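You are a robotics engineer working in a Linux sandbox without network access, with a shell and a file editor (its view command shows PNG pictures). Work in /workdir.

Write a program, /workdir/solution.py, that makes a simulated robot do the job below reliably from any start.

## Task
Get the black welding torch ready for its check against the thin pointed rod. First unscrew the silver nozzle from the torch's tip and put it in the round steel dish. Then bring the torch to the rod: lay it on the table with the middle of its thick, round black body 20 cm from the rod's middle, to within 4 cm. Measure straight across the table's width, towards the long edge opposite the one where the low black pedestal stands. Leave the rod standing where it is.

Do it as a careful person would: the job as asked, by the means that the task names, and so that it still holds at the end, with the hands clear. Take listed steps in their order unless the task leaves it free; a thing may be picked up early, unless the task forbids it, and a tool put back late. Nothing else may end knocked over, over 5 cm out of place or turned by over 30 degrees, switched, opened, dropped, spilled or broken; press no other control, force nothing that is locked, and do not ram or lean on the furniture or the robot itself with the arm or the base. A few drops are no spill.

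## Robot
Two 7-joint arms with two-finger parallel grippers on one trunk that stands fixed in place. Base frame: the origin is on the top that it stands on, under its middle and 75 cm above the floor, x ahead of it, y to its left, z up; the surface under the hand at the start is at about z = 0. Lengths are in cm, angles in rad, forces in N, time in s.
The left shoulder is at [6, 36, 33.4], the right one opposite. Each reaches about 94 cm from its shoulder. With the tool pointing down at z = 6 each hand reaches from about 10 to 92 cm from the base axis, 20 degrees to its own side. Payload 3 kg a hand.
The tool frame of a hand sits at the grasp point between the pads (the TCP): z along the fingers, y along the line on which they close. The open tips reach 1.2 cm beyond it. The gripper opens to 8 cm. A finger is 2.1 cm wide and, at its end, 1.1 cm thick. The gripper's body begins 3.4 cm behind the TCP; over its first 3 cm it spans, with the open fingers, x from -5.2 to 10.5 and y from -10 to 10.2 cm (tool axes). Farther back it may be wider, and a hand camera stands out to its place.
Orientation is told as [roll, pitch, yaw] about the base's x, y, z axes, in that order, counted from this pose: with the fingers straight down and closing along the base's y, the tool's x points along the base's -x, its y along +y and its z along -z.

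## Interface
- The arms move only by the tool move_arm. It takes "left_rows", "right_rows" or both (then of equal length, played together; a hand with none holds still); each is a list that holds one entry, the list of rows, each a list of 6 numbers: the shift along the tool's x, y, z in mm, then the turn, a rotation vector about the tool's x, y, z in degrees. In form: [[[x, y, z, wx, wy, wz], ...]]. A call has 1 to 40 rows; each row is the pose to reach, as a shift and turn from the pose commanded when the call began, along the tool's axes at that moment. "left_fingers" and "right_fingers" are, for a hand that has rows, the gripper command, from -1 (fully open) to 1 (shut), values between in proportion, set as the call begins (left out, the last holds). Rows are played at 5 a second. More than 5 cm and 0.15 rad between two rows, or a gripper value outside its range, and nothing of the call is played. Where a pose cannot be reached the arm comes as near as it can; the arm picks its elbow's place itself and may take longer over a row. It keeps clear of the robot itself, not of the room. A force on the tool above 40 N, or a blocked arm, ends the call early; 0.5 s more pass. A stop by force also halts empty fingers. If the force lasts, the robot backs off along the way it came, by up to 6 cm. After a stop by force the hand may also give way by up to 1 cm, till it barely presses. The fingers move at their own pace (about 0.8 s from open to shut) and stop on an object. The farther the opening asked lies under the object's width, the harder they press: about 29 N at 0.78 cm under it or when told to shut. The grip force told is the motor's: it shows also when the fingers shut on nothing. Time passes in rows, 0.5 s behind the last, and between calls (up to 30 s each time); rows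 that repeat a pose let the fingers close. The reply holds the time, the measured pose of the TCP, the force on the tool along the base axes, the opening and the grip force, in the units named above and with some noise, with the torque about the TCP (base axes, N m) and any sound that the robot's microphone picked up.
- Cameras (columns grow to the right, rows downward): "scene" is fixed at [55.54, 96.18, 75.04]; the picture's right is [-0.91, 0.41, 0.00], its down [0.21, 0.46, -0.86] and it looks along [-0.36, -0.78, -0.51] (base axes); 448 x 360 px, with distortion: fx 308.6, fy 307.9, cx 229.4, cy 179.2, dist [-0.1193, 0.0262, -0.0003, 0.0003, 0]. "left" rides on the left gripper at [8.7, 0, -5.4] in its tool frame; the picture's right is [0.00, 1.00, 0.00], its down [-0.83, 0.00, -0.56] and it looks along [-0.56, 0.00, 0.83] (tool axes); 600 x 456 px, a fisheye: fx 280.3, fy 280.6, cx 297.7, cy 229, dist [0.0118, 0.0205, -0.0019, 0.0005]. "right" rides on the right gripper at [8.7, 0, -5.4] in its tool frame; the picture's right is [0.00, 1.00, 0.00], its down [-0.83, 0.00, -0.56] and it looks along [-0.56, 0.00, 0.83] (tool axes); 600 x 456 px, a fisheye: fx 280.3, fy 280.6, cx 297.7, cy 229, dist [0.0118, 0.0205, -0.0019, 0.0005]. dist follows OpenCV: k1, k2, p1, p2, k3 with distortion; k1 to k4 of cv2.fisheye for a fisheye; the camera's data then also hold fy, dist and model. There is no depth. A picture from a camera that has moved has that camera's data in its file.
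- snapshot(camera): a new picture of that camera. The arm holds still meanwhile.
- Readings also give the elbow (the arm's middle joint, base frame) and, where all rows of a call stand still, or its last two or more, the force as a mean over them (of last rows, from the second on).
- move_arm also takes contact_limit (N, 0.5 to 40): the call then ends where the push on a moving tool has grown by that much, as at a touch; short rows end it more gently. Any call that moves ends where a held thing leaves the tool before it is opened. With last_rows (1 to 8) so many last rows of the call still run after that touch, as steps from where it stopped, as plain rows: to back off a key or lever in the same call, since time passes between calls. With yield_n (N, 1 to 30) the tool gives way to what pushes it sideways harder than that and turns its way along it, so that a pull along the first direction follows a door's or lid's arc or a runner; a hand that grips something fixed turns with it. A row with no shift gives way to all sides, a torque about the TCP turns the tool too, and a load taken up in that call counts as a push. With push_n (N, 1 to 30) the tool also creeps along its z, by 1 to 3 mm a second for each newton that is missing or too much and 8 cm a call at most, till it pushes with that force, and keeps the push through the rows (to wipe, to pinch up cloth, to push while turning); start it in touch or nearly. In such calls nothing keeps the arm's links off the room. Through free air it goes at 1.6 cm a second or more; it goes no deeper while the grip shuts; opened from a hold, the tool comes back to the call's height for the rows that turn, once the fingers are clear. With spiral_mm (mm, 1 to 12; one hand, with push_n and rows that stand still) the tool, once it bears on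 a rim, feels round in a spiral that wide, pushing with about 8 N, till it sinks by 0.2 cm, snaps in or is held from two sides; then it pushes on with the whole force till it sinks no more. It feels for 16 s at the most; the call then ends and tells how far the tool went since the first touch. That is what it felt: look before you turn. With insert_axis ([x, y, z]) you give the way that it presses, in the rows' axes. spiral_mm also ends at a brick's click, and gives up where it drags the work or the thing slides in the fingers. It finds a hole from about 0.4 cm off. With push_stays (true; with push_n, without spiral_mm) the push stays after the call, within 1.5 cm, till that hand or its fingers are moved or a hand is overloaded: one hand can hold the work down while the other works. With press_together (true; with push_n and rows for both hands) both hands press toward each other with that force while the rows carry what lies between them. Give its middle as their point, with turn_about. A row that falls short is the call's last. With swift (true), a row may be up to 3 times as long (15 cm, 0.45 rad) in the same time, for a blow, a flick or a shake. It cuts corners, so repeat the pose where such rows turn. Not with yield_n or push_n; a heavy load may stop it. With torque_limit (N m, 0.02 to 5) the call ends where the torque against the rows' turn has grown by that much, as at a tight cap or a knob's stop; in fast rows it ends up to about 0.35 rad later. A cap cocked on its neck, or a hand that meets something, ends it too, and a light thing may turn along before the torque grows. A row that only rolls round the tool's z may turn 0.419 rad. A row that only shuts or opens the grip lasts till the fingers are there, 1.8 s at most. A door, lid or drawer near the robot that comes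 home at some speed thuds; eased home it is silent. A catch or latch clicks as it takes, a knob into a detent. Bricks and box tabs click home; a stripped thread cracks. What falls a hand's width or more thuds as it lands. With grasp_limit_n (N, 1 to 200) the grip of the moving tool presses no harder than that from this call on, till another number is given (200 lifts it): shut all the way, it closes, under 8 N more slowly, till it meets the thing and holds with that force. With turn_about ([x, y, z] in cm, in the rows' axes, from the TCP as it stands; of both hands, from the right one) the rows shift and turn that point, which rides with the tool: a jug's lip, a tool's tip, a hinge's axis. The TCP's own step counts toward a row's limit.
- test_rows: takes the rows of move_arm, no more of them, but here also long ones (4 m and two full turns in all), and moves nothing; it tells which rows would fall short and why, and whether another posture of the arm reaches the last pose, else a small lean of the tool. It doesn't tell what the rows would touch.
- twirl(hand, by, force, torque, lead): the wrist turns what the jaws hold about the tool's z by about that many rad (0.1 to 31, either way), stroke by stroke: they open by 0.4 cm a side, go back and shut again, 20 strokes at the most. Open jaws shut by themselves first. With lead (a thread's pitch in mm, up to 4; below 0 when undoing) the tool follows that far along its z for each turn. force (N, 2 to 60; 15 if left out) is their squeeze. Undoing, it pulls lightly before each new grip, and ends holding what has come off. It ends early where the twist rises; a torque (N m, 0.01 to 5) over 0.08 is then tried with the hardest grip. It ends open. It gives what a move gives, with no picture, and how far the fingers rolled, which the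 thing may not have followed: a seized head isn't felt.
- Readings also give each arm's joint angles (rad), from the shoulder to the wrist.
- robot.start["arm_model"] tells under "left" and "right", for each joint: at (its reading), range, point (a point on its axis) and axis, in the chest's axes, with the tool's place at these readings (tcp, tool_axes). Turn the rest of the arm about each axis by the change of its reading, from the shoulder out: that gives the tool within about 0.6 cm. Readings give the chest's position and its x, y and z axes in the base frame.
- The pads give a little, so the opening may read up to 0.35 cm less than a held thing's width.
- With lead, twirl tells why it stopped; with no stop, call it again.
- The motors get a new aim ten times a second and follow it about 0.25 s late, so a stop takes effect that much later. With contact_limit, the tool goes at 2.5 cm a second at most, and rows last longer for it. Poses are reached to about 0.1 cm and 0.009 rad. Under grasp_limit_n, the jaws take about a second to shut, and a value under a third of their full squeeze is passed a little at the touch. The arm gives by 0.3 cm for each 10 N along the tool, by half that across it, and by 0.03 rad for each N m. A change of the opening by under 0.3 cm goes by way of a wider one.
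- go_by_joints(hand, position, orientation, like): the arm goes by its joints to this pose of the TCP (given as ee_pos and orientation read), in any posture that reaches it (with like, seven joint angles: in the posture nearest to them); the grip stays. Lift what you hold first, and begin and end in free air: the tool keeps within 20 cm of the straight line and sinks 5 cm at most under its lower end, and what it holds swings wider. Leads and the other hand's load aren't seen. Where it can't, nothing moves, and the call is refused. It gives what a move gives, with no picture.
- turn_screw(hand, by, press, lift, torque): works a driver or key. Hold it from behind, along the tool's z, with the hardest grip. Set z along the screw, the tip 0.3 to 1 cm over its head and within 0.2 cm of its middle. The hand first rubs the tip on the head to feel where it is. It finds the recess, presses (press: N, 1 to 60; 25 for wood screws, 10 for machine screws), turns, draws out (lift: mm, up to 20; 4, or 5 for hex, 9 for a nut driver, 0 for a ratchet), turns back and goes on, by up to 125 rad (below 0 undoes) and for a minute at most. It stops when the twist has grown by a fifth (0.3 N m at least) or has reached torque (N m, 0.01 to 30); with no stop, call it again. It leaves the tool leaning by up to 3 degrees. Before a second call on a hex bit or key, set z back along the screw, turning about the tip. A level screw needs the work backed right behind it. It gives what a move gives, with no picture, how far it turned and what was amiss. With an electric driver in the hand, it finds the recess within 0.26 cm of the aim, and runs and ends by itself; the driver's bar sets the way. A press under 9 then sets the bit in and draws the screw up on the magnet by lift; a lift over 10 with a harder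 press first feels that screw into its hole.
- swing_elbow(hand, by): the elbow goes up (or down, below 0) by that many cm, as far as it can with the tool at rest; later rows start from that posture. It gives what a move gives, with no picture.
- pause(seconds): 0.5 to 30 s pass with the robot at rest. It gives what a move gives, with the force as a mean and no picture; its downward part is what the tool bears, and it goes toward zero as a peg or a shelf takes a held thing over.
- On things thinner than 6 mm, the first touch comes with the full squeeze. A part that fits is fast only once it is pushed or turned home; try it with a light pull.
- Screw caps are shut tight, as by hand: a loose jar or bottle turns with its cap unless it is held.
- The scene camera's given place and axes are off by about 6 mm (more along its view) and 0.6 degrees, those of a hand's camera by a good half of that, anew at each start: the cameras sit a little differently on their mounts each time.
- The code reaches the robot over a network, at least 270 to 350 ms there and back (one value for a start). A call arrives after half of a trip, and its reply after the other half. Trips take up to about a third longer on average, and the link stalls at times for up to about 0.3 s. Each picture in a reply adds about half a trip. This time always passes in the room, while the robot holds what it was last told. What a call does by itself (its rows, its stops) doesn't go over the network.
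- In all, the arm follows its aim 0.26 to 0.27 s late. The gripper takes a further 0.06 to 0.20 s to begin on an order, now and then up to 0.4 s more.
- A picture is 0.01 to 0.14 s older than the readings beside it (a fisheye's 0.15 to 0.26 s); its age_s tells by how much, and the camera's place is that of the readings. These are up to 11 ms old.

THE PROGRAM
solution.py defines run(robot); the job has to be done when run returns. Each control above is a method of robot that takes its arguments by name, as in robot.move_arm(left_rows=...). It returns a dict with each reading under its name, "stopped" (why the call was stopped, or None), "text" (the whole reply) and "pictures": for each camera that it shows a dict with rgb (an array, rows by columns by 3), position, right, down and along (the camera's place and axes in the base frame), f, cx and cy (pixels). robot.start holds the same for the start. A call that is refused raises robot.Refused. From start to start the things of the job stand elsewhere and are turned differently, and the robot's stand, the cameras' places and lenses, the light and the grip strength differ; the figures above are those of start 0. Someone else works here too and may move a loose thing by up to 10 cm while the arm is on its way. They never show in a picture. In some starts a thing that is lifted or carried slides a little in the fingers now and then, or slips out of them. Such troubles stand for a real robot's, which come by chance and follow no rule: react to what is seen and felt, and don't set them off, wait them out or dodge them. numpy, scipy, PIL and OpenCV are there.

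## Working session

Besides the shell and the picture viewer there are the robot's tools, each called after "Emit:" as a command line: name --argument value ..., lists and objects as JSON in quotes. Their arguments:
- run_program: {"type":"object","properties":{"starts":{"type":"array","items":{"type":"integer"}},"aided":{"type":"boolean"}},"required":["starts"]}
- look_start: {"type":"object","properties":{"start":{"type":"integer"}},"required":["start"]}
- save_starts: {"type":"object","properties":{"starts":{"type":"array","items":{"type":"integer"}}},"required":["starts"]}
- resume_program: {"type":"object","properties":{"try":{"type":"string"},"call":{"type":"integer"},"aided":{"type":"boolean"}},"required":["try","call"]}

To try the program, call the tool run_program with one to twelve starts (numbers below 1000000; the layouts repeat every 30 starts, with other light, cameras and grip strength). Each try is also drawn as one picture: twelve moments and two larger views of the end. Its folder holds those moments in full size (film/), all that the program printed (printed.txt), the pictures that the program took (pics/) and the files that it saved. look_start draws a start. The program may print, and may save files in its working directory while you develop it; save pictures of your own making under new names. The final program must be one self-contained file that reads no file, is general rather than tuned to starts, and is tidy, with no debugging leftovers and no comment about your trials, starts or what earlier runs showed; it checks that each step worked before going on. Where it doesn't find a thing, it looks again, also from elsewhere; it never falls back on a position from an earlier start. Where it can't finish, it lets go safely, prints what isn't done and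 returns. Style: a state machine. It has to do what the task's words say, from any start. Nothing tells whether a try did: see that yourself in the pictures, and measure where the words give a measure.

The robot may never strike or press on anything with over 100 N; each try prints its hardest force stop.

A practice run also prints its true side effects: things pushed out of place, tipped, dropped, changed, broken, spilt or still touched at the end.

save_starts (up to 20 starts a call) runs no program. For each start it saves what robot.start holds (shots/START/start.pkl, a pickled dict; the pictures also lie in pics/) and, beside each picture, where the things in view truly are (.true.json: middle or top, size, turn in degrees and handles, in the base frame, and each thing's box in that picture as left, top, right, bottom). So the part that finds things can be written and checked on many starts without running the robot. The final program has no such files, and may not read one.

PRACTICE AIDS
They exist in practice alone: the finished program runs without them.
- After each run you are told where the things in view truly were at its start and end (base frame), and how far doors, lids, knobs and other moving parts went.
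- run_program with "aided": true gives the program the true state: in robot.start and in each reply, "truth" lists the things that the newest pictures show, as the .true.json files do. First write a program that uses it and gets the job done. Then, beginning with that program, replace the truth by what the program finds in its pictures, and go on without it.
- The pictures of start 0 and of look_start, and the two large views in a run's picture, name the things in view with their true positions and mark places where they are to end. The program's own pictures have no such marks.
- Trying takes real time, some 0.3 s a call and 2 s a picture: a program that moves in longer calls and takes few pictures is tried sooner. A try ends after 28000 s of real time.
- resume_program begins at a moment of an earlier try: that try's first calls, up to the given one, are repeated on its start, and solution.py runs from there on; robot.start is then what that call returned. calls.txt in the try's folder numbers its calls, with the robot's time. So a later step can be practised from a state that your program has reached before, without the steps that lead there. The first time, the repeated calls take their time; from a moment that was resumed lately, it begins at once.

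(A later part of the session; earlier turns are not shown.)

```bash
cd /workdir && cat src/c_see.py
```

```text
# ---------------------------------------------------------------- seeing

class View:
    """A picture that can be asked for its light and colour at points in the room; unseen points give NaN."""

    def __init__(self, picture, hidden=()):
        self.picture, self.eye = picture, np.array(picture["position"], float)
        self.axes = np.array([picture["right"], picture["down"], picture["along"]], float)
        rgb = cv2.GaussianBlur(picture["rgb"].astype(np.float32), (0, 0), 0.7)
        red, green, blue = np.log(rgb + 10).transpose(2, 0, 1)
        self.layers = {"light": np.log(rgb.mean(2) + 10), "green": green - (red + blue) / 2, "warm": red - blue}
        self.layers["dull"] = 5 * np.maximum(self.layers["green"] - np.quantile(self.layers["green"], 0.3), 0) - self.layers["light"]
        blind = np.zeros(red.shape, np.uint8)
        if picture["model"] == "fisheye":
            rows, columns = np.indices(blind.shape)
            blind[np.hypot(columns - picture["cx"], rows - picture["cy"]) > 1.1 * picture["f"]] = 1
        for *centre, radius in hidden:
            distance, pixel = np.linalg.norm(centre - self.eye), self.project(np.array(centre))
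            if distance > 1.5 * radius and pixel[0] > -1e3:
                cv2.circle(blind, tuple(int(v) for v in pixel), int(picture["f"] * radius / distance), 1, -1)
        for layer in self.layers.values():
            layer[blind > 0] = np.nan

    def project(self, points):
        x, y, z = np.moveaxis((points - self.eye) @ self.axes.T, -1, 0)
        k, r = self.picture["dist"], np.hypot(x, y) + 1e-9
        angle = np.arctan2(r, z)
        if self.picture["model"] == "fisheye":
            s, widest = angle ** 2, 1.5
            scale = angle * (1 + s * (k[0] + s * (k[1] + s * (k[2] + s * k[3])))) / r
        else:
            s, widest = np.tan(np.minimum(angle, 1.0)) ** 2, 1.0
            scale = np.sqrt(s) * (1 + s * (k[0] + s * (k[1] + s * k[4]))) / r
        pixel = np.stack([self.picture["f"] * x * scale + self.picture["cx"],
                          self.picture["fy"] * y * scale + self.picture["cy"]], -1)
        return np.where(angle[..., None] < widest, pixel, -1e4)

    def at(self, layer, points):
        pixels = self.project(points).astype(np.float32)
        shape = pixels.shape[:-1]
        pixels = pixels.reshape(shape[0], -1, 2)
        return cv2.remap(self.layers[layer], pixels, None, cv2.INTER_LINEAR, borderValue=np.nan).reshape(shape)


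def soft(contrast, full):
    """A contrast as a vote between -1 and 1; what is not seen does not vote."""
    return np.nan_to_num(np.tanh(contrast / full))


def grid(centre, half, step):
    """Points on the table's plane, in rows along x and columns along y."""
    x, y = (np.arange(-h, h + step / 2, step) for h in np.broadcast_to(half, 2))
    return np.dstack([*np.meshgrid(x, y, indexing="ij"), np.zeros((len(x), len(y)))]) + np.asarray(centre) * FLAT


def peaks(score, points, count, apart):
    """The best places in a map of scores, with their scores."""
    score, found = score.copy(), []
    for _ in range(count):
        best = np.unravel_index(score.argmax(), score.shape)
        found.append((points[best], score[best]))
        score[np.linalg.norm(points - points[best], axis=-1) < apart] = -np.inf
    return found


class Table:
    """The table top: its middle, and the level direction across it that leads away from the pedestal."""

    def __init__(self, middle, across):
        self.middle, self.across, self.along = middle, across, np.cross(Z, across)

    def inside(self, points):
        """How far points lie within the table's edge."""
        offset = points - self.middle
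        return np.minimum(TABLE_HALF_WIDTH - abs(offset @ self.across), TABLE_HALF_LENGTH - abs(offset @ self.along))

    def points(self, step):
        x, y, _ = np.moveaxis(grid(np.zeros(3), (TABLE_HALF_WIDTH, TABLE_HALF_LENGTH), step), -1, 0)
        return self.middle + x[..., None] * self.across + y[..., None] * self.along


def find_table(views):
    """Fit the top's rectangle against the green floor, then look for the dark pedestal beyond its long edges."""
    points = grid(20 * X, 110, 1.0)
    floors, lights = [], []
    for view in views:
        green, light = view.at("green", points), view.at("light", points)
        seen = np.clip(green[np.isfinite(green)] * 400 + 100, 0, 255).astype(np.uint8)
        split = (cv2.threshold(seen, 0, 255, cv2.THRESH_OTSU)[0] - 100) / 400
        floors.append(np.tanh((green - split) / 0.03))
        lights.append(light - np.median(light[green > split]))
    floor = np.nan_to_num(np.fmax.reduce(floors)).astype(np.float32)
    x, y, _ = np.moveaxis(grid(np.zeros(3), 80, 1.0), -1, 0)
    best = (-np.inf, None, None)
    for angle in np.arange(0, np.pi, np.pi / 180):
        u, v = x * np.cos(angle) + y * np.sin(angle), y * np.cos(angle) - x * np.sin(angle)
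        beyond = np.maximum(abs(u) - TABLE_HALF_WIDTH, abs(v) - TABLE_HALF_LENGTH)
        band = (np.clip(beyond, -1, 1) * np.clip(6 - abs(beyond), 0, 1)).astype(np.float32)
        middle, score = peaks(cv2.filter2D(floor, -1, band / abs(band).sum()), points, 1, 1)[0]
        best = max(best, (score, middle, angle), key=lambda fit: fit[0])
    score, middle, angle = best
    u, v = ((points - middle) @ level(angle + k) for k in (0, np.pi / 2))
    dark = sum(cv2.erode(((light < -0.8) & (floor < 0.5)).astype(np.uint8), np.ones((7, 7))).astype(float)
               for light, floor in zip(lights, floors))
    ahead, behind = (dark[(abs(side * u - TABLE_HALF_WIDTH - 22) < 22) & (abs(v) < TABLE_HALF_LENGTH)].sum()
                     for side in (1, -1))
    DBG('table', round(float(score), 2), ahead, behind)
    if score < 0.4 or max(ahead, behind) < 2 * min(ahead, behind) + 30:
        return None
    return Table(middle, level(angle) * (-1 if ahead > behind else 1))


def find_rod(views, points):
    """The foot of a thin dark upright line that the views agree on; points is a grid with steps of 0.4."""
    heights = np.linspace(2, ROD_HEIGHT - 1, 8)[:, None] * Z
    total, bases = 0, []
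    for view in views:
        line = points[..., None, :] + heights
        side = unit(np.cross(Z, line - view.eye)) * np.maximum(0.8, np.linalg.norm(line - view.eye, axis=-1, keepdims=True) / 90)
        flanks = np.minimum(view.at("light", line + side), view.at("light", line - side))
        votes = soft(flanks - view.at("light", line), 0.2).mean(-1).astype(np.float32)
        total = total + cv2.GaussianBlur(cv2.dilate(np.maximum(votes, 0) ** 2, np.ones((3, 3))), (0, 0), 1.0) ** 0.5
    return best_fit(peaks(total / len(views), points, 2, 6), 0.35, 1.15)


def best_fit(fits, least, lead):
    """The best of these fits, if its score is high enough and far enough ahead of the next one's."""
    (_, second), (best, score) = sorted(fits, key=lambda fit: fit[1])[-2:]
    DBG('  fit', best, score, second)
    return best if score > least and score > lead * second else None


def clear_spots(points, radius, capsules):
    """Those of the points round which a ball of this radius keeps off the capsules."""
    spots = points.reshape(-1, 3)
    return spots[gaps(np.column_stack([spots, np.full(len(spots), radius)]), capsules) > 0]


def find_dish(views, points):
    """The middle of a bright round rim that the views agree on."""
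    around = level(np.arange(0, 2 * np.pi, np.pi / 18))

    def score(middles, reach):
        rim = [(middles[:, None] + around * DISH_RADIUS + Z * DISH_RIM, -around[None])]
        return np.mean([edge_votes(view, "light", rim, reach, 0.25).mean(1) for view in views], 0)

    spots = clear_spots(points, DISH_RADIUS - 2, TRUNK)
    return best_fit([climb(lambda trials: score(trials, 0.4), spot, FLAT * 0.5)
                     for spot, _ in peaks(score(spots, 0.9), spots, 3, 8)], 0.35, 1.3)


# The black part's outline: height along the torch's z, radius, and the radius's slope.
OUTLINE = np.array([[z, 0.9, 0] for z in np.arange(1.8, 10.5, 1.2)] + [
    [0.6, 1.8, 0], [-0.8, 1.8, 0], [-2.2, 2.85, -0.4], [-3.0, 3.5, -1.0], [-3.5, 3.95, -0.8], [-4.0, 4.3, -0.6],
    [-4.5, 4.55, -0.4], [-5.5, 4.85, -0.15], [-6.5, 4.9, 0], [-8.3, 4.5, 0.2], [-9.2, 4.25, 0.3]])
BENT_OUTLINE = [[d, 0.9, 0] for d in (2.0, 2.8, 3.6)]
SILVER_RINGS = ((9.6, 4.2), (11.3, 4.6))
BRASS_RING = (4.2, 5.1)
NOZZLE_OUTLINE = [[d, 1.0, 0] for d in (5.6, 6.4, 7.2, 8.0, 8.8)]
LOOSE_OUTLINE = [[d, 1.0, 0] for d in np.linspace(-2, 2, 5)]
FULL = {'dull': 0.4, 'warm': 0.1}
NOZZLE_PLACE = 2.9
PAD_CORNER = (1.0, 4.85, -0.52)


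def sideways(eye, origin, axis):
    """For axes through origins: the eye's height along them, its distance from them, and the way to it and across."""
    height = ((eye - origin) * axis).sum(-1, keepdims=True)
    toward = eye - origin - height * axis
    return height, np.linalg.norm(toward, axis=-1, keepdims=True), unit(toward), np.cross(axis, unit(toward))


def contour(eye, origin, axis, profile):
    """Where a turned shape's outline lies as seen from the eye, and the outward normals there."""
    height, radius, slope = np.tile(np.asarray(profile, float), (2, 1)).T[..., None]
    origin, axis = origin[:, None], axis[:, None]
    eye_height, distance, toward, across = sideways(eye, origin, axis)
    cosine = np.clip((radius - slope * (height - eye_height)) / distance, -1, 1)
    radial = cosine * toward + np.sqrt(1 - cosine ** 2) * np.repeat([[1], [-1]], len(profile), 0) * across
    return origin + height * axis + radius * radial, unit(radial - slope * axis)


def facing(eye, origin, axis, height, radius):
    """Three points on the eye's side of a ring, and the axis at each."""
    _, _, toward, across = sideways(eye, origin[:, None], axis[:, None])
    angle = np.array([[-0.6], [0.0], [0.6]])
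    points = (origin + height * axis)[:, None] + radius * (np.cos(angle) * toward + np.sin(angle) * across)
    return points, np.broadcast_to(axis[:, None], points.shape)


def edge_votes(view, layer, parts, reach, full):
    """For each edge point of the parts, the vote that the layer rises along its normal."""
    points, normals = (np.concatenate(column, 1) for column in zip(*parts))
    return soft(view.at(layer, points + normals * reach) - view.at(layer, points - normals * reach), full)


def brass_votes(view, bend, tip, reach):
    """The votes that the brass ring behind the nozzle begins and ends where it should."""
    (low, normal), (high, _) = (facing(view.eye, bend, tip, d, 1.0) for d in BRASS_RING)
    return edge_votes(view, "warm", [(low, normal), (high, -normal)], min(reach, 0.4), 0.5)


def torch_score(view, poses, reach):
    """How well the view shows the torch at each of these poses: black outline, silver rings and brass ring."""
    origin, rotation = poses
    neck, bend, tip = rotation[..., 2], origin + rotation @ BEND, rotation @ NOZZLE_AXIS
    parts = [contour(view.eye, origin, neck, OUTLINE), contour(view.eye, bend, tip, BENT_OUTLINE)]
    parts += [facing(view.eye, origin, -neck, depth, radius) for depth, radius in SILVER_RINGS]
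    return np.hstack([edge_votes(view, "light", parts, reach, 0.3), brass_votes(view, bend, tip, reach)]).mean(1)


def fit_torch(views, stance, reaches):
    """The stance, near the given one, at which the views show the torch at rest; and its score."""
    for reach in reaches:
        stance, score = climb(lambda trials: np.mean([torch_score(view, torch_at(trials), reach) for view in views], 0),
                              stance, stance_of(1, 1, heading=0.4 if is_standing(stance) else 0.07) * reach)
    return stance, score


def find_torch(views, points):
    """The stance of the lying or standing torch: a dark ball with a thin dark neck running out of it."""
    around, spots = level(np.arange(0, 2 * np.pi, np.pi / 8)), clear_spots(points, BODY_RADIUS - 1, TRUNK)
    total = 0
    for view in views:
        middle = spots[:, None] + Z * BODY_RADIUS
        sight = unit(middle - view.eye)
        right = unit(np.cross(sight, view.axes[1]))
        rays = around[:, :1] * right + around[:, 1:2] * np.cross(sight, right)
        total = total + soft(view.at("light", middle + rays * 5.8) - view.at("light", middle + rays * 3.6), 0.4).mean(-1)
    fits = []
    for middle, _ in peaks(total, spots, 3, 8):
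        near = np.linspace(-2.4, 2.4, 5)
        x, y, heading = (part.ravel() for part in np.meshgrid(middle[0] + near, middle[1] + near, np.arange(0, 2 * np.pi, 0.08)))
        kinds = lying(x, y, heading, LYING_ROLL), lying(x, y, heading, -LYING_ROLL), standing(x, y, heading, LYING_ROLL)
        rough = [trials[sum(torch_score(view, torch_at(trials), 0.8) for view in views).argmax()] for trials in kinds]
        fits.append(max((fit_torch(views, stance, (0.8, 0.45)) for stance in rough), key=lambda fit: fit[1]))
    return best_fit(fits, 0.3, 1.0)


def find_nozzle(views, spots, layer):
    """The middle and axis of the loose nozzle at one of the spots: a short bar in which the layer is low."""
    def score(trials, reach):
        middle, axis = trials[:, :3], level(trials[:, 3])
        ends = axis[:, None] * [[1], [-1]]
        votes = [edge_votes(view, layer, [contour(view.eye, middle, axis, LOOSE_OUTLINE),
                                          (middle[:, None] + ends * NOZZLE_LENGTH / 2, ends)], reach, FULL[layer]) for view in views]
        return np.sort(np.mean(votes, 0), 1) @ np.linspace(2, 0, 12) / 12

    around = level(np.arange(0, 2 * np.pi, np.pi / 6))
    blobs = sum(soft(view.at(layer, spots[:, None] + 3.2 * around) - view.at(layer, spots[:, None] + 0.5 * around), FULL[layer]).mean(1)
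                for view in views)
    fits = []
    for spot, _ in peaks(blobs, spots, 12, 3):
        trials = np.array([[*near, angle] for near in grid(spot, 1.2, 0.6).reshape(-1, 3) + Z * spot[2] for angle in np.arange(0, np.pi, 0.2)])
        fits.append(climb(lambda trials: score(trials, 0.5), trials[score(trials, 0.7).argmax()], [0.3, 0.3, 0, 0.15]))
    best = max(fits, key=lambda fit: fit[1])
    best = best_fit([best] + [fit for fit in fits if np.linalg.norm((fit[0] - best[0])[:2]) > 3] + [(None, 0)], 0.3, 1.2)
    return None if best is None else (best[:3], level(best[3]))


def fit_nozzle(views, pose):
    """The pose, near the given one, at which the views show the standing torch's neck and nozzle; and its score."""
    def varied(change):
        rotation = turn(change[..., 3:]) @ pose[1]
        return pose[0] + change[..., :3], rotation

    def score(view, poses, reach):
        origin, rotation = poses
        bend, tip = origin + rotation @ BEND, rotation @ NOZZLE_AXIS
        black = [contour(view.eye, origin, rotation[..., 2], OUTLINE[2:8]), contour(view.eye, bend, tip, BENT_OUTLINE)]
        silver = [contour(view.eye, bend, tip, NOZZLE_OUTLINE)]
        return np.hstack([edge_votes(view, "light", black, reach, 0.3), brass_votes(view, bend, tip, reach),
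                          abs(edge_votes(view, "light", silver, min(reach, 0.2), 0.3))]).mean(1)

    change = np.zeros(6)
    for reach in (0.9, 0.5, 0.25, 0.12):
        change, best = climb(lambda trials: np.mean([score(view, varied(trials), reach) for view in views], 0)
                             - 0.01 * ((trials / [1, 1, 0.5, 0.1, 0.1, 0.3]) ** 2).sum(1),
                             change, np.array([0.6, 0.6, 0.4, 0.05, 0.05, 0.2]) * reach)
    return varied(change), best


def free_places(view, dish):
    """The two best places for the nozzle beside the copper tips in the dish, as (middle, axis, share of copper there)."""
    floor = grid(dish, DISH_FLOOR_RADIUS, 0.15) + Z * (DISH_FLOOR + 0.35)
    floor = floor[None, np.linalg.norm((floor - dish) * FLAT, axis=-1) < DISH_FLOOR_RADIUS - 0.5]
    warm = view.at("warm", floor)[0]
    copper = np.nan_to_num(np.clip((warm - np.nanmedian(warm) - 0.15) / 0.3, 0, 1))
    outward = level(np.arange(0, 2 * np.pi, np.pi / 36))
    out, beside = ((floor[0] - dish) @ way.T for way in (outward, np.cross(Z, outward)))
    weights = np.exp(-((out - NOZZLE_PLACE) / 1.5) ** 2 - (beside / (0.7 * NOZZLE_LENGTH)) ** 4)
    share = copper @ weights / weights.sum(0)
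    DBG('copper', copper.sum(), share.min(), share.max())
    return [(dish + way * NOZZLE_PLACE, np.cross(Z, way), -free) for way, free in peaks(-share, outward, 2, 1.5)]


def mounting_error(picture, tool):
    """How far a hand's camera sits from its given place, in the tool's axes, judged by the edges of the open pads."""
    view, (x, y, z) = View(picture), PAD_CORNER
    edges = [(x, y, z + d) for d in (0.1, 0.4, 0.7, 1.0, 1.3)] + [(x - d, y, z) for d in (0.15, 0.5, 0.85, 1.2, 1.5)]
    points = np.vstack([edges, np.multiply(edges, [1, -1, 1])])
    outward = np.sign(points) * Y
    error = np.zeros(3)
    for reach in (0.3, 0.12, 0.06):
        error, score = climb(lambda trials: edge_votes(view, "light", [(
            tool[0] + (points - trials[:, None]) @ tool[1].T, (outward @ tool[1].T)[None])], reach, 1.0).mean(1),
            error, np.ones(3) * reach)
    DBG('mount', error, round(float(score), 2))
    return error if score > 0.3 else np.zeros(3)
```

```bash
cd /workdir && cat src/d_move.py
```

```text
# ---------------------------------------------------------------- moving

class Arms:
    """The two arms with their cameras and latest readings."""

    def __init__(self, robot):
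        self.robot, self.readings, self.rng = robot, robot.start, np.random.default_rng(0)
        self.chains, self.mounts, self.mounting_errors = {}, {}, {}
        for hand in HANDS:
            picture, tool = robot.start["pictures"][hand], self.pose(hand)
            self.chains[hand] = Chain(robot.start["arm_model"][hand], robot.start["chest position"])
            self.mounts[hand] = compose(inverse(tool), (picture["position"], axes(picture["along"], picture["right"])))
            self.mounting_errors[hand] = mounting_error(picture, tool)

    def read(self, hand, name):
        return np.array(self.readings[f"{hand}_{name}"], float)

    def pose(self, hand):
        return self.read(hand, "ee_pos"), Rotation.from_euler("xyz", self.read(hand, "orientation")).as_matrix() @ TOOL_DOWN

    def shape(self, hand):
        return self.chains[hand].shape(self.read(hand, "joint angles")[None])[0]

    def holds(self, hand, width):
        return abs(self.read(hand, "gripper_width") - width) < 0.45 and self.read(hand, "grip_force") > 5

    def look(self, camera, masked=HANDS):
        """A new view, blind where the masked arms are."""
        picture = self.robot.snapshot(camera=camera)["pictures"][camera]
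        if camera in HANDS:
            picture = dict(picture, position=picture["position"] + self.pose(camera)[1] @ self.mounting_errors[camera])
        return View(picture, [sphere for hand in masked for sphere in self.shape(hand) if sphere[3] > 2.5])

    def aim(self, hand, eye, target, down):
        """The hand's pose at which its camera looks from eye at target, with the picture's lower edge towards down."""
        along = np.subtract(target, eye)
        return compose((np.array(eye, float), axes(along, np.cross(down, along))), inverse(self.mounts[hand]))

    def play(self, hand, rows, opening=None, **options):
        """Play rows of shifts (cm) and turns (rad) in the tool's axes; tells why they were stopped, if so."""
        if opening is not None:
            options[f"{hand}_fingers"] = 1 - opening / 4
        self.readings = self.robot.move_arm(**{f"{hand}_rows": in_robot_units(rows)}, **options)
        return self.readings["stopped"]

    def grip(self, hand, opening):
        self.play(hand, np.zeros((2, 6)), opening)

    def rows(self, hand, poses):
        position, rotation = self.pose(hand)
        return [[*(p - position) @ rotation, *turn_between(rotation, r)] for p, r in poses]

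    def can_follow(self, hand, path):
        poses = steps([self.pose(hand), *path], 100, 1.0)
        reply = self.robot.test_rows(**{f"{hand}_rows": in_robot_units(self.rows(hand, poses))})
        DBG('test', reply["text"][:200])
        return "every row is in reach" in reply["text"]

    def probe(self, hand, path, length=2.5, angle=0.12, **options):
        """Move along a path; tells why it was stopped, if so."""
        poses = steps([self.pose(hand), *path], length, angle)
        for first in range(0, len(poses), 40):
            stopped = self.play(hand, self.rows(hand, poses[first:first + 40]), **options)
            if stopped:
                return stopped
        miss = np.array(self.rows(hand, poses[-1:])[0])
        if np.linalg.norm(miss[:3]) > 2 or np.linalg.norm(miss[3:]) > 0.1:
            raise Trouble(f"the {hand} arm fell short of its way")
        return None

    def move(self, hand, path, **options):
        """Move along a path that should be free."""
        stopped = self.probe(hand, path, **options)
        if stopped:
            raise Trouble(f"the {hand} arm was stopped: {stopped}")

    def bear_down(self, hand, push):
        """Go up or down until the table pushes this hard on the hand."""
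        for _ in range(14):
            missing = push - self.read(hand, "force")[2]
            DBG('  bear', self.read(hand, "force"), self.pose(hand)[0])
            if abs(missing) < 1.5:
                return
            shift = -Z * np.clip(0.03 * missing, -0.4, 0.4) @ self.pose(hand)[1]
            self.play(hand, [[*shift, 0, 0, 0]] * 3)
        raise Trouble(f"the {hand} hand's load does not come to rest on the table")

    def reach(self, hand, paths, obstacles, passed=(), costs=None):
        """Go by the joints to the start of the path that the arm can follow best, and tell its index.

        What is passed is avoided on the way to the start only; costs count against the paths.
        """
        chain, now, tries = self.chains[hand], self.read(hand, "joint angles"), 16
        obstacles = [*obstacles, *TRUNK, *as_capsules(self.shape(OTHER[hand]))]
        seeds = np.vstack([now, chain.home + self.rng.normal(size=(tries - 1, 7)) * [0.6, 0.3, 0.6, 0.3, 0.7, 0.4, 1.3]])
        stations = [[np.repeat(part, tries, 0) for part in zip(*poses)] for poses in zip(*paths)]
        first, margin = chain.solve(stations[0], np.tile(seeds, (len(paths), 1)), 50)
        room = np.min([chain.room(now + t * (first - now), [*obstacles, *passed]) for t in np.linspace(0.1, 1, 10)], 0)
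        q = first
        for station in stations[1:]:
            q, slack = chain.solve(station, q, 14)
            margin, room = np.minimum(margin, slack), np.minimum(room, chain.room(q, obstacles))
        index = np.arange(len(q)) // tries
        score = np.minimum(margin, 0.5) + np.minimum(room, 5) / 10 - 0.06 * np.linalg.norm(first - now, axis=1)
        score -= 0 if costs is None else np.take(costs, index)
        for best in [k for k in np.argsort(-score) if margin[k] > 0.03 and room[k] > 0][:6]:
            position, rotation = paths[index[best]][0]
            orientation = Rotation.from_matrix(rotation @ TOOL_DOWN).as_euler("xyz")
            DBG('reach', hand, int(index[best]), 'margin %.2f room %.1f' % (margin[best], room[best]), now, first[best])
            try:
                self.readings = self.robot.go_by_joints(hand=hand, position=position.tolist(),
                                                        orientation=orientation.tolist(), like=first[best].tolist())
            except self.robot.Refused:
                continue
            if self.readings["stopped"]:
                raise Trouble(f"the {hand} arm was stopped: {self.readings['stopped']}")
            return index[best]
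        DBG('no way', np.sort(margin)[-3:], np.sort(room)[-3:], np.sort(np.minimum(margin * 10, room))[-3:])
        raise Trouble(f"the {hand} arm finds no free way")


def in_robot_units(rows):
    return [(np.array(rows) * np.repeat([10, 180 / np.pi], 3)).tolist()]


def holding(stance, off=0.0, along=0.0):
    """The pose of the hand that holds the torch by its nut in this stance, or is so far off it and along its neck."""
    origin, rotation = torch_at(stance - stance_of(roll=stance[..., 5]))
    return origin + rotation @ [off, 0, along], rotation @ HOLD


def hand_path(way):
    """The poses, in short steps, of the hand that takes the torch along a way of stances."""
    return [holding(stance) for stance in sample(way, int(leg_lengths(way).sum() / 1.8) + 1, 1)]


def crosswise(nozzle, angle, back=0.0, out=0.0):
    """The pose of a hand across the nozzle, turned about it by angle from above, drawn back and moved out along it."""
    middle, axis = nozzle
    rotation = turn(axis * angle) @ axes(axis * axis[2] - Z, axis)
    return middle + out * axis - back * rotation[:, 2], rotation


def from_above(point, axis, height, tilt=0.0):
    """The pose of the left hand so high over a point, its x along axis or tilted up from that.

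    Near its own foot the arm has to lean outward, the more the higher it is.
    """
    away = (point - LEFT_FOOT) * FLAT
    lean = np.clip((33 - np.linalg.norm(away)) / 22, 0, 0.65) * min(1, 0.2 + height / 11)
    down = unit(axis * np.tan(tilt) - unit(away) * np.tan(lean) - Z)
    return point - down * height, axes(down, axis)


class CarryPlanner:
    """Plans how the right hand carries the torch, by breeding ways that are drawn at random.

    A way is an array of stances: the start, one above it, three in free air, one just over the end, and the end.
    """

    def __init__(self, arms, table, things, start, cost):
        self.arms, self.table, self.things, self.start, self.cost = arms, table, things, start, cost
        self.trunk = TRUNK + as_capsules(arms.shape("left")[::2])

    def room(self, stances, spare=0.0):
        """The room round the torch and the hand, beyond what is wanted."""
        torch = put(torch_at(stances), TORCH_SHAPE)
        spheres = np.concatenate([torch, put(holding(stances), HAND_SHAPE)], -2)
        return np.min([gaps(spheres, self.trunk).min(-1) - spare, gaps(spheres, self.things).min(-1) - 1,
                       self.table.inside(torch[..., :3]).min(-1) + 15 * spare - 1, self.table.inside(stances[..., :3]) - 6], 0)

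    def rate(self, ways, count):
        """Each way's score, judged at so many stances, and whether it is free and within the arm's reach."""
        stances = sample(ways[:, 1:], count)
        to_go = np.linalg.norm(stances[..., :3] - ways[:, -1:, :3], axis=-1)
        room = self.room(stances, np.minimum(to_go / 8, 1.5))
        tightest = room.min(1)
        crowding = 3 * np.exp(-np.maximum(tightest, 0)) - 4 * np.minimum(tightest, 0) + 3 * np.exp(-room.clip(-3) / 3).mean(1)
        over_things = gaps(put(torch_at(stances), TORCH_SHAPE[::3]) * [1, 1, 0, 1], self.things).min((1, 2)) < 0
        q, margin = np.tile(self.arms.read("right", "joint angles"), (len(ways), 1)), np.inf
        for station in stances.transpose(1, 0, 2):
            q, slack = self.arms.chains["right"].solve(holding(station), q, 3)
            margin = np.minimum(margin, slack)
        strain = 6 * np.exp(-8 * np.maximum(margin, 0)) - 30 * np.minimum(margin, 0)
        effort = 0.015 * leg_lengths(ways).sum(1) + 0.1 * ways[..., 2].max(1) + 4 * abs(ways[:, -1, 6])
        return -crowding - over_things - strain - effort - self.cost(ways[:, -1]), (tightest > 0) & (margin > 0.02)

    def complete(self, free, ends):
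        """The ways through these free stances to these ends."""
        start, side = np.broadcast_to(self.start, ends.shape), np.sign(self.start[5])
        ends[:, 6] = np.clip(ends[:, 6] * side, -MOST_LEAN, 0) * side
        ways = np.stack([start, start, *free.transpose(1, 0, 2), ends + stance_of(z=1), ends], 1)
        ways[:, 1:4, 2] = np.maximum(ways[:, 1:4, 2], CARRY_HEIGHT)
        ways[:, 2:4, 4::2] = np.clip(ways[:, 2:4, 4::2], [0, -MOST_LEAN], [LYING_TILT, MOST_LEAN])
        ways[:, 4, 2], ways[:, 4, 4:] = np.maximum(ways[:, 4, 2], ends[:, 2] + 3.5), ends[:, 4:]
        return ways

    def draw(self, goal, count):
        rng, many = self.arms.rng, 10 * count
        spread = 12 * rng.random(many) ** 2
        ends = goal + rng.uniform(-1, 1, (many, 7)) * stance_of(spread, spread, heading=np.pi)
        ends[:, 6] = -np.sign(self.start[5]) * MOST_LEAN * (rng.random(many) < 0.5)
        merit = np.minimum(self.room(ends), 1) * 3 - self.cost(ends) + rng.gumbel(size=many)
        ends = ends[np.argsort(-merit)[:count]]
        swing = (ends[:, 3] - self.start[3] + np.pi) % (2 * np.pi) - np.pi
        ends[:, 3] = self.start[3] + swing - 2 * np.pi * np.sign(swing) * (rng.random(count) < abs(swing) / 12)
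        shares = np.minimum(np.sort(rng.uniform(0.1, 1.1, (count, 3, 7)), 1) + [[0], [0], [1]], 1)
        free = self.start + (ends - self.start)[:, None] * shares
        wildness = rng.random((count, 1, 1))
        free += rng.normal(size=free.shape) * stance_of(20, 20, heading=0.6, tilt=0.4) * [[1], [1], [0.3]] * wildness
        free[..., 2] += rng.uniform(0, 55, (count, 3)) * wildness[..., 0] ** 2
        return self.complete(free, ends)

    def select(self, ways, score, count, alike):
        """The best ways, with no more than so many that are alike in their height and their end's heading."""
        ways = ways[np.argsort(-score)]
        kind = np.round(ways[:, -1, 3] / 0.6) + 0.5 * (ways[..., 2].max(1) > 22)
        return ways[np.tril(kind == kind[:, None]).sum(1) <= alike][:count]

    def breed(self, goal, generations):
        rng, ways = self.arms.rng, self.draw(goal, 1500)
        for count in np.linspace(30, 8, generations).astype(int):
            parents = self.select(ways, self.rate(ways, 24)[0], count, 3)
            ways = np.repeat(parents, 300 // count, 0)
            noise = rng.normal(size=ways.shape) * rng.uniform(0.1, 1.3, (len(ways), 1, 1)) * (rng.random(ways.shape) < 0.35)
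            free = ways[:, 2:5] + noise[:, 2:5] * stance_of(5, 5, 5, heading=0.3, tilt=0.3, lean=0.1) * [[1], [1], [0.6]]
            ways = np.vstack([parents, self.complete(free, ways[:, -1] + noise[:, -1] * stance_of(0.7, 0.7, heading=0.12, lean=0.1))])
        return ways

    def ways(self, goal):
        """Free ways within the arm's reach that end near the goal, the best first."""
        for generations in (24, 40, 50, 50, 50):
            ways = self.breed(goal, generations)
            score, good = self.rate(ways, 100)
            DBG('carry', ways[score.argmax(), 2:5, :5].round(1).tolist(), ways[score.argmax(), -1], 'score', score.max(), good.sum())
            yield from self.select(ways[good], score[good], 5, 2)


def leg_lengths(ways):
    return np.linalg.norm(np.diff(ways, axis=-2) * stance_of(1, 1, 1.3, heading=18, tilt=18, lean=18), axis=-1) + 1e-6


def sample(ways, count, crowding=1.3):
    """So many stances along each of the ways, closer together towards the end."""
    legs = leg_lengths(ways)[..., None, :]
    marks = legs.sum(-1, keepdims=True) * (1 - np.linspace(1, 0, count + 1)[1:, None] ** crowding)
    return ways[..., :1, :] + np.clip((marks - legs.cumsum(-1)) / legs + 1, 0, 1) @ np.diff(ways, axis=-2)
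```

```bash
cd /workdir && cat src/e_job.py; cat dev/dbg.py; cat dev/lg.py
```

```text
# ---------------------------------------------------------------- the job

HOLD = axes([-np.sin(1.01), 0, -np.cos(1.01)], -Z)
CARRY_HEIGHT, MOST_LEAN = 10.5, 0.3
WORK_SPOT, WORK_HEADING = np.array([52.0, -17.0, 0.0]), 1.5
STROKE = np.radians(60)
# Where the left camera goes and looks for a survey; the right one mirrors it. One pair of lookouts for each try.
LOOKOUTS = [(((30, 20, 46), (48, 14, 0)), ((52, 26, 52), (54, 22, 0))),
            (((36, 16, 50), (16, 8, 0)), ((56, 24, 46), (38, 12, 0))),
            (((34, 34, 44), (40, 30, 0)), ((58, 18, 54), (44, 16, 0)))]


class Job:
    """The job as a state machine: each state is a method that returns the next one."""

    def __init__(self, robot):
        self.arms = Arms(robot)
        self.table = self.rod = self.dish = self.torch = None
        self.nozzle = self.stroke_start = None
        self.nozzle_is = "on the torch"

    def run(self):
        state = self.survey
        while state:
            state = state()

    # ------------------------------------------------------------ helpers

    def things(self):
        """Capsules round the rod and the dish, as far as they are known."""
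        rod = [] if self.rod is None else [(self.rod, self.rod + Z * ROD_HEIGHT, 2.0)]
        return rod + ([] if self.dish is None else [(self.dish + p, self.dish + p, 4.0) for p in
                                                    level(np.arange(8) * np.pi / 4) * (DISH_RADIUS - 3) + Z])

    def torch_shape(self):
        return [] if self.torch is None else as_capsules(put(torch_at(self.torch), TORCH_SHAPE))

    def look_from(self, hand, eye, target):
        """A view by the hand's camera from eye, turned as the arm can best."""
        angles = np.linspace(-2.4, 2.4, 7)
        paths = [[self.arms.aim(hand, eye, target, level(angle))] for angle in angles]
        self.arms.reach(hand, paths, self.things() + self.torch_shape(), costs=0.2 * abs(angles))
        return self.arms.look(hand)

    def overview(self, hands, lookouts):
        views = [self.look_from(hand, *np.multiply(lookout, [1, 1 if hand == "left" else -1, 1]))
                 for lookout in lookouts for hand in hands]
        return views + [self.arms.look("scene")]

    def carry(self, goal, cost):
        """Carry the torch to a stance near the goal, and lower it until it touches the table."""
        arms = self.arms
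        ways = CarryPlanner(arms, self.table, self.things(), self.torch, cost).ways(goal)
        way = next((way for way in ways if arms.can_follow("right", [holding(s) for s in sample(way, 38)])), None)
        if way is None:
            raise Trouble("there is no free way for the torch")
        arms.move("right", hand_path(way[:2]), length=0.6)
        DBG('lifted', arms.read("right", "force"), arms.read("right", "moment") @ arms.pose("right")[1], arms.read("right", "gripper_width"))
        arms.move("right", hand_path(way[1:5]))
        DBG('carried', arms.read("right", "force"), arms.read("right", "moment") @ arms.pose("right")[1], arms.read("right", "gripper_width"))
        DBG(arms.look("right") and 0)
        self.torch = way[-1]
        arms.probe("right", [holding(way[5]), shifted(holding(self.torch), -1.5 * Z)], length=0.3, contact_limit=7)
        DBG('touched', arms.pose("right")[0] - holding(self.torch)[0], arms.read("right", "force"))

    def feel_nozzle(self, angle, cocking=0.0):
        """Shut the left hand on the nozzle at this angle about it."""
        arms = self.arms
        middle, rotation = crosswise(self.nozzle, angle)
        arms.grip("left", 4.2)
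        arms.move("left", [(middle, rotation @ turn(Z * cocking))], angle=0.14)
        arms.grip("left", 0)
        if not arms.holds("left", NOZZLE_WIDTH):
            raise Trouble("the left hand does not feel the nozzle")
        if not cocking:
            self.centre_on_nozzle()

    def centre_on_nozzle(self):
        """The nozzle lies to the side to which it pulls the shut hand."""
        sideways = self.arms.pose("left")[1][:, 1]
        pull = self.arms.read("left", "force") @ sideways
        DBG('  pull %.1f' % pull, self.arms.read("left", "moment") @ self.arms.pose("left")[1], self.arms.read("left", "gripper_width"))
        self.nozzle = self.nozzle[0] + sideways * np.clip(pull / 22, -0.4, 0.4), self.nozzle[1]

    def stroke(self, rows, cocking=0.0, **options):
        """Take the nozzle and turn it open by one stroke; tells why that was stopped, if so."""
        self.feel_nozzle(self.stroke_start, cocking)
        axis = self.nozzle[1] @ self.arms.pose("left")[1]
        return self.arms.play("left", [[0, 0, 0, *axis * STROKE * (k + 1) / rows] for k in range(rows)], **options)

    # ------------------------------------------------------------ states

    def survey(self):
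        """Find the table, the rod, the dish and the torch."""
        for lookouts in LOOKOUTS:
            views = self.overview(HANDS, lookouts)
            self.table = self.table or find_table(views)
            if self.table:
                self.rod = find_rod(views, self.table.points(0.4))
                self.dish = find_dish(views, self.table.points(0.7))
                self.torch = find_torch(views, self.table.points(0.7))
                if not any(thing is None for thing in (self.rod, self.dish, self.torch)):
                    return self.take_torch
        raise Trouble("the things of the job are not all to be seen")

    def take_torch(self):
        """Take the lying torch by its nut with the right hand."""
        arms = self.arms
        arms.grip("right", 8)
        arms.reach("right", [[holding(self.torch, *away) for away in ((20, 7), (9, 0), (0, 0))]], self.things(), self.torch_shape())
        views = [arms.look("right", masked=["right"])]
        self.torch, score = fit_torch(views, self.torch, (0.6, 0.3, 0.15))
        DBG('close', self.torch, score)
        arms.move("right", [holding(self.torch, 9)])
        views.append(arms.look("right", masked=["right"]))
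        self.torch, score = fit_torch(views, self.torch, (0.3, 0.15))
        DBG('closer', self.torch, score)
        arms.probe("right", [holding(self.torch)], length=0.5, opening=6.5, contact_limit=8)
        DBG('at nut', arms.pose("right")[0] - holding(self.torch)[0], arms.read("right", "force"))
        arms.grip("right", 0)
        DBG('shut', arms.read("right", "force") @ arms.pose("right")[1], arms.read("right", "gripper_width"), arms.read("right", "grip_force"))
        if not arms.holds("right", NUT_WIDTH):
            raise Trouble("the right hand missed the torch's nut")
        return self.stand_torch if self.nozzle_is == "on the torch" else self.lay_torch

    def stand_torch(self):
        """Stand the torch on its flange between the arms, and hold it down."""
        goal = standing(*WORK_SPOT[:2], WORK_HEADING, self.torch[5])
        self.carry(goal, lambda ends: 0.3 * np.linalg.norm((ends - goal)[:, :2], axis=1) + 20 * (1 - np.cos(ends[:, 3] - goal[3])))
        self.arms.bear_down("right", 5)
        return self.meet_nozzle

    def meet_nozzle(self):
        """Look at the nozzle from two sides with the left camera, and bring the left hand round it."""
        arms, torch = self.arms, torch_at(self.torch)
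        nozzle = torch[0] + torch[1] @ NOZZLE_MIDDLE, torch[1] @ NOZZLE_AXIS
        starts = np.radians([-105, 45, -90, 30, -120, 60, -75, 15])
        paths = [[crosswise(nozzle, start + STROKE * turned, back, out) for turned, back, out in
                  ((0, 20, 0), (0, 10, 0), (1, 10, 0), (1, 0, 0), (0, 0, 0), (0.5, 0, 8), (0.2, 12, 6))] for start in starts]
        arms.grip("left", 8)
        index = arms.reach("left", paths, self.things(), self.torch_shape())
        self.stroke_start, views = starts[index], []
        for pose in paths[index][1:3]:
            arms.move("left", [pose])
            views.append(arms.look("left", masked=["left"]))
        torch, score = fit_nozzle(views, torch)
        self.nozzle = torch[0] + torch[1] @ (NOZZLE_MIDDLE + 0.2 * NOZZLE_AXIS), torch[1] @ NOZZLE_AXIS
        DBG('nozzle', self.nozzle, 'prior', nozzle, score)
        arms.move("left", [crosswise(self.nozzle, self.stroke_start + STROKE, 4)])
        arms.move("left", [crosswise(self.nozzle, self.stroke_start + STROKE)], length=0.5, contact_limit=6)
        self.feel_nozzle(self.stroke_start + STROKE)
        return self.loosen

    def loosen(self):
        """Crack the nozzle's thread with quick strokes, the pads set askew to bite, until it turns lightly."""
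        for cocking in (-0.15, -0.15, 0.15, -0.2, -0.1, 0.2, -0.15, -0.2, 0.12, -0.15):
            if not self.stroke(12, torque_limit=0.1):
                return self.unscrew
            self.stroke(3, cocking, swift=True)
        raise Trouble("the nozzle does not come loose")

    def unscrew(self):
        """Turn the nozzle stroke by stroke until it follows a light pull, and draw it off."""
        arms = self.arms
        for count in range(24):
            self.stroke(8)
            self.centre_on_nozzle()
            self.nozzle = self.nozzle[0] + 0.035 * self.nozzle[1], self.nozzle[1]
            if count >= 7:
                before = arms.pose("left")[0]
                arms.play("left", [[0.2 * k, 0, 0, 0, 0, 0] for k in range(1, 8)], contact_limit=4)
                DBG('  drawn', (arms.pose("left")[0] - before) @ self.nozzle[1], arms.read("left", "force") @ arms.pose("left")[1])
                if (arms.pose("left")[0] - before) @ self.nozzle[1] > 0.7:
                    break
        else:
            raise Trouble("the nozzle does not come off")
        DBG('off after', count)
        self.nozzle_is = "in the hand"
        arms.move("left", [crosswise(self.nozzle, self.stroke_start + STROKE / 2, out=8)], length=0.5, contact_limit=8)
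        arms.move("left", [crosswise(self.nozzle, self.stroke_start + STROKE / 5, back=12, out=6)])
        return self.place_nozzle

    def place_nozzle(self):
        """Lay the nozzle on the free part of the dish's floor."""
        arms = self.arms
        arms.reach("left", [[from_above(self.dish, axis, 24)] for axis in level(np.arange(8) * np.pi / 4)],
                   self.things() + self.torch_shape())
        view = arms.look("left")
        self.dish = find_dish([view], grid(self.dish, 14, 0.7))
        choices = [(middle + Z * (3.4 + 0.9 * tilt), axis * side, tilt, copper) for middle, axis, copper in free_places(view, self.dish)
                   for side in (1, -1) for tilt in (0, 0.3, 0.55)]
        paths = [[from_above(point, axis, height, tilt) for height in (19, 12, 8, 4, 2, 0)] for point, axis, tilt, _ in choices]
        path = paths[arms.reach("left", paths, self.things()[:1] + self.torch_shape(),
                                costs=[0.3 * tilt + 2 * copper for _, _, tilt, copper in choices])]
        arms.look("left")
        arms.move("left", path[1:4])
        arms.move("left", path[4:], length=0.4, contact_limit=4)
        arms.grip("left", NOZZLE_WIDTH + 0.7)
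        arms.move("left", path[4:2:-1], length=1)
        arms.move("left", path[2::-1], opening=8)
        arms.look("left")
        self.nozzle_is = "in the dish"
        return self.lay_torch

    def lay_torch(self):
        """Lay the torch down at its distance from the rod."""
        arms = self.arms
        self.rod = find_rod(self.overview(["left"], LOOKOUTS[0]), self.table.points(0.4))
        goal = self.rod + GOAL_DISTANCE * self.table.across
        self.carry(lying(*goal[:2], 0, self.torch[5]), lambda ends: np.polyval([0.03, 0.3, 0], ((at_rest(ends) - goal) ** 2).sum(1)))
        arms.bear_down("right", -1)
        arms.grip("right", 7)
        self.torch = lying(*at_rest(self.torch)[:2], self.torch[3], self.torch[5])
        arms.move("right", [shifted(arms.pose("right"), Z * 6)], length=1, contact_limit=8)
        arms.move("right", [holding(self.torch, 16, 5)])
        return self.check

    def check(self):
        """Measure where the torch lies."""
        views = [self.arms.look("right", masked=["right"])]
        self.torch, score = fit_torch(views, self.torch, (0.8, 0.4, 0.2))
        self.rod = find_rod(views + [self.arms.look("left"), self.arms.look("scene")], self.table.points(0.4))
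        DBG('check', self.torch, score, self.rod, self.torch[:3] - self.rod - GOAL_DISTANCE * self.table.across)


def run(robot):
    Job(robot).run()


# ---- development hooks
import pickle, time as _time, traceback
np.set_printoptions(precision=2, suppress=True, linewidth=200)
_LOG = open('log.txt', 'w')
_print = print
def print(*a, **k): _print(*a, file=_LOG, flush=True, **k)
_S = {'views': [], 'truth': {}, 'arms': None, 'seen': {}}
def DBG(*a):
    print('   ', *[round(float(x), 2) if isinstance(x, (float, np.floating)) else x for x in a])
def _truth(r):
    for t in r.get('truth') or []:
        if t['name'] in ('welding torch', 'steel parts dish', 'thin pointed rod', 'gas nozzle'):
            c = np.array(t.get('centre', t.get('top'))); o = _S['truth'].get(t['name'])
            if o is None or np.linalg.norm(np.array(o.get('centre', o.get('top'))) - c) > 0.6:
                print('      TRUE', t['name'], c, t.get('yaw'), t.get('tilt'))
                _S['truth'][t['name']] = t
class _Spy:
    def __init__(s, robot): s._r = robot; s.start = robot.start; s.Refused = robot.Refused; s.n = 0; _truth(robot.start)
    def __getattr__(s, name):
        def f(**kw):
            s.n += 1
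            try: r = getattr(s._r, name)(**kw)
            except s._r.Refused as e:
                print('    REFUSED', s.n, name, str(e)[:200]); raise
            if r.get('stopped'): print('    stop', s.n, name, r['stopped'][:90])
            for l in r['text'].split('\n'):
                if 'sound' in l.lower() or 'hear' in l.lower(): print('    SOUND', s.n, l[:150])
            if name == 'snapshot':
                _truth(r); a = _S['arms']
                _S['views'].append(dict(n=s.n, state=_S.get('state'), camera=kw['camera'], picture=r['pictures'][kw['camera']], truth=r.get('truth'),
                                        readings={k: v for k, v in a.readings.items() if k not in ('pictures', 'text', 'truth', 'arm_model')}, errors=a.mounting_errors))
            return r
        return f
def _wrap(name):
    f = getattr(Job, name)
    def g(self, *a, **k):
        _S['state'] = name; _S['arms'] = self.arms
        print('==', name, 'call', self.arms.robot.n, 't', self.arms.readings['clock'])
        try: return f(self, *a, **k)
        except Trouble as e:
            print('  TROUBLE', e); raise
    g.__name__ = name
    setattr(Job, name, g)
_src = [n for n in Job.__dict__ if callable(Job.__dict__[n])]
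for _n in _src[_src.index('survey'):]: _wrap(_n)
_run = run
def run(robot):
    try: _run(_Spy(robot))
    except Exception as e:
        print(traceback.format_exc()[-1200:]); _print('EXC', repr(e))
    _LOG.close(); _print(''.join(l[:130] for l in open('log.txt') if any(w in l for w in ('TROUBLE', 'check ', 'REFUSED', 'SOUND', 'not done', 'Not done')))[-700:])
    pickle.dump(dict(views=_S['views'], arm_model=robot.start.get('arm_model')), open('log.pkl', 'wb'))
import time,glob,pickle,sys
def DBG(*a): print(*[round(float(x), 2) if isinstance(x, (float, np.floating)) else x for x in a],end='; ')
for f in sorted(glob.glob('src/*.py')): exec(open(f).read())
np.set_printoptions(precision=2,suppress=True,linewidth=200)
def load(run): return pickle.load(open(f'runs/{run}/log.pkl','rb'))
def toolv(v,h): r=v['readings']; return np.array(r[h+'_ee_pos']),Rotation.from_euler('xyz',r[h+'_orientation']).as_matrix()@TOOL_DOWN
def view(L,v,masked=HANDS):
    p=v['picture']; c=v['camera']
    if c in HANDS: p=dict(p,position=p['position']+toolv(v,c)[1]@v['errors'][c])
    sp=[s for h in masked for s in Chain(L['arm_model'][h],np.array([0,0,33.4])).shape(np.array([v['readings'][h+'_joint angles']]))[0] if s[3]>2.5]
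    return View(p,sp)
def crop(V,P,r,size=300,im=None):
    u,v=V.project(np.array(P,float)); M=np.array([[size/2/r,0,size/2-u*size/2/r],[0,size/2/r,size/2-v*size/2/r]])
    return cv2.warpAffine(V.picture['rgb'] if im is None else im,M,(size,size),flags=cv2.INTER_CUBIC)
def save(ims,cols,name='v/a.png',gamma=1):
    h=max(i.shape[0] for i in ims); w=max(i.shape[1] for i in ims); M=np.zeros(((len(ims)+cols-1)//cols*h,cols*w,3),np.uint8)
    for k,i in enumerate(ims):
        if i.ndim==2: i=np.dstack([i]*3)
        M[k//cols*h:k//cols*h+i.shape[0],k%cols*w:k%cols*w+i.shape[1]]=np.clip(i,0,255)
    cv2.imwrite(name,(255*(M[...,::-1]/255.)**gamma).astype(np.uint8))
def dots(V,P,im=None,c=(255,0,0)):
    im=V.picture['rgb'].copy() if im is None else im
    for u in V.project(np.array(P,float)).reshape(-1,2):
        if u[0]>-1e3: cv2.circle(im,(int(round(u[0])),int(round(u[1]))),0,c,-1)
    return im
def outline(V,caps):
    P=[]
    for a,b,r in caps:
        for t in np.linspace(0,1,25):
            c=np.array(a)+(np.array(b)-np.array(a))*t; ax=np.array(b,float)-a; s=unit(np.cross(c-V.eye,ax if np.linalg.norm(ax)>0 else Z)); u=np.cross(s,unit(c-V.eye))
            P+=[c+r*(s*np.cos(x)+u*np.sin(x)) for x in (np.linspace(0,2*np.pi,40) if t in(0,1) else (0,np.pi))]
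    return np.array(P)
```

```bash
cd /workdir && ls runs | tail -12 && for d in runs/05[24]_*; do echo $d; grep -E "^ +(close|closer|at nut|touched|nozzle|off after|shut)" $d/log.txt | cut -c1-170 | sed -e 's/array//g' | awk '{ if ($1=="nozzle") print $1, $NF; else print }'; done | head -120
```

```text
052_start7
052_start8
052_start9
053_start0
054_start0
054_start10
054_start11
054_start12
054_start6
054_start7
054_start8
054_start9
runs/052_start0
    close [54.69 -9.62  4.9   2.75  1.76  1.53] 0.67
    closer [54.7  -9.6   4.9   2.75  1.76  1.51] 0.62
    at nut [-0.1   0.18 -0.03] [ 0.3 -0.6  0.6]
    shut [ 0.48  2.8  -1.18] 3.64 29.3
    touched [-0.04 -0.03 -0.03] [ -0.3  -0.3 -12.5]
nozzle 0.82
    off after 10
runs/052_start5
    close [ 51.89 -30.21   4.9    1.96   1.76   1.59] 0.61
    closer [ 51.91 -30.29   4.9    1.96   1.76   1.3 ] 0.52
    at nut [0.07 0.02 0.12] [ 0.1  0.2 -0.5]
    shut [-0.95  2.54 -0.35] 3.63 24.9
    touched [-0.07 -0.11  0.03] [ -0.5   0.2 -12.8]
nozzle 0.81
    off after 9
    touched [-0.03  0.01  0.26] [ -0.2  -0.3 -12.7]
runs/052_start6
    close [ 52.17 -35.41   4.9    1.96   1.76   1.55] 0.63
    closer [ 52.14 -35.42   4.9    1.96   1.76   1.5 ] 0.55
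    at nut [ 0.02 -0.18 -0.15] [ 0.4 -0.4  1.2]
    shut [-1.68  2.61 -4.38] 3.62 25.8
    touched [-0.11  0.01 -0.11] [ -1.3  -0.4 -12.7]
nozzle 0.8
    off after 10
runs/052_start7
    close [ 51.96 -35.75   4.9    1.96   1.76   1.5 ] 0.65
    closer [ 51.94 -35.73   4.9    1.97   1.76   1.47] 0.58
    at nut [-0.03  0.01 -0.01] [ 0.6 -0.9  0. ]
    shut [-2.94 -0.02 -3.82] 3.65 31.8
    touched [-0.09  0.07 -0.12] [  0.1   0.  -11.4]
nozzle 0.8
    off after 10
runs/052_start8
    close [ 52.15 -30.34   4.9    1.97   1.76   1.55] 0.65
    closer [ 52.15 -30.36   4.9    1.97   1.76   1.52] 0.59
    at nut [ 0.04 -0.03 -0.02] [0.3 0.  0.2]
    shut [-1.16  2.22 -2.02] 3.67 22.7
    touched [-0.07  0.1   0.54] [  0.1   1.  -12.3]
nozzle 0.84
    off after 10
runs/052_start9
    close [ 52.34 -35.45   4.9    1.97   1.76   1.48] 0.65
    closer [ 52.3  -35.51   4.9    1.97   1.76   1.42] 0.57
    at nut [-0.01 -0.07 -0.1 ] [ 0.  -0.1  0.2]
    shut [-1.9   3.89 -3.36] 3.66 21.7
    touched [-0.01  0.03 -0.12] [  0.1  -0.4 -12.5]
runs/054_start0
    close [54.71 -9.6   4.9   2.75  1.76  1.54  0.  ] 0.66
    closer [54.7  -9.61  4.9   2.75  1.76  1.54  0.  ] 0.61
    at nut [-0.    0.21 -0.04] [0.1 0.5 0.4]
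    shut [ 0.27  2.8  -0.97] 3.63 29.5
    touched [ 0.01 -0.03 -0.05] [  0.2   0.1 -13.4]
nozzle 0.8
    off after 10
    touched [-0.66 -0.07  4.89] [ -1.8   1.8 -12.8]
runs/054_start10
    close [ 52.07 -40.58   4.9    1.97   1.76   1.54   0.  ] 0.71
    closer [ 52.08 -40.54   4.9    1.97   1.76   1.54   0.  ] 0.61
    at nut [ 0.02 -0.    0.12] [ 0.7  0.  -0.6]
    shut [-2.65  2.28 -4.09] 3.62 33.4
    touched [-0.03  0.02 -0.11] [  0.4   0.5 -12.4]
nozzle 0.8
    off after 10
    touched [-0.    0.03 -0.02] [-0.1  0.  -9.9]
runs/054_start11
    close [ 51.78 -40.56   4.9    1.96   1.76   1.53   0.  ] 0.62
    closer [ 51.78 -40.53   4.9    1.96   1.76   1.56   0.  ] 0.56
    at nut [-0.04  0.08 -0.06] [0.  0.6 0. ]
    shut [ 0.34 -0.5  -0.23] 3.63 36.6
    touched [-0.08  0.05  0.18] [  0.7  -0.1 -12.4]
nozzle 0.78
    off after 10
runs/054_start12
    close [ 47.04 -35.31   4.9    1.97   1.76   1.52   0.  ] 0.59
    closer [ 47.03 -35.33   4.9    1.97   1.76   1.52   0.  ] 0.55
    at nut [-0.09  0.09  0.06] [0.2 0.2 0. ]
    shut [-1.13  2.23 -1.6 ] 3.62 29.5
    touched [0.04 0.03 0.01] [  0.1  -0.2 -12.6]
nozzle 0.79
    off after 10
    touched [0.06 0.06 0.31] [ 0.7  1.6 -9.1]
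runs/054_start6
    close [ 52.18 -35.45   4.9    1.96   1.76   1.52   0.  ] 0.65
    closer [ 52.13 -35.44   4.9    1.96   1.76   1.51   0.  ] 0.56
    at nut [ 0.08 -0.17 -0.09] [ 0.4 -0.3 -0.8]
    shut [-3.91  4.34 -3.49] 3.62 25.4
    touched [-0.11 -0.05 -0.11] [ -0.1   0.9 -12.6]
nozzle 0.81
    off after 10
    touched [-0.05 -0.12 -0.02] [ -0.3   0.2 -12. ]
runs/054_start7
    close [ 51.99 -35.74   4.9    1.97   1.76   1.5    0.  ] 0.65
    closer [ 51.97 -35.72   4.9    1.96   1.76   1.5    0.  ] 0.59
    at nut [-0.03 -0.03  0.1 ] [-0.6 -0.4 -1.8]
    shut [ 0.31  0.05 -0.53] 5.35 31.3
runs/054_start8
    close [ 52.18 -30.35   4.9    1.97   1.76   1.51   0.  ] 0.67
    closer [ 52.16 -30.39   4.9    1.97   1.76   1.49   0.  ] 0.6
    at nut [ 0.12 -0.06  0.05] [-1.2 -0.2  0.6]
    shut [-1.18  3.31 -2.34] 3.63 22.9
    touched [ 0.02  0.12 -0.13] [  0.5   0.1 -12.7]
nozzle 0.83
    off after 10
    touched [0.1  0.02 0.26] [  0.8  -0.1 -10.5]
runs/054_start9
    close [ 52.39 -35.48   4.9    1.97   1.76   1.42   0.  ] 0.67
    closer [ 52.31 -35.51   4.9    1.97   1.76   1.37   0.  ] 0.57
    at nut [-0.1  -0.04 -0.04] [-0.3 -0.2  1.7]
    shut [-3.51  3.85 -3.23] 3.62 21.8
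    touched [ 0.04  0.19 -0.09] [  0.5  -0.2 -13.1]
nozzle 0.77
    off after 10
```

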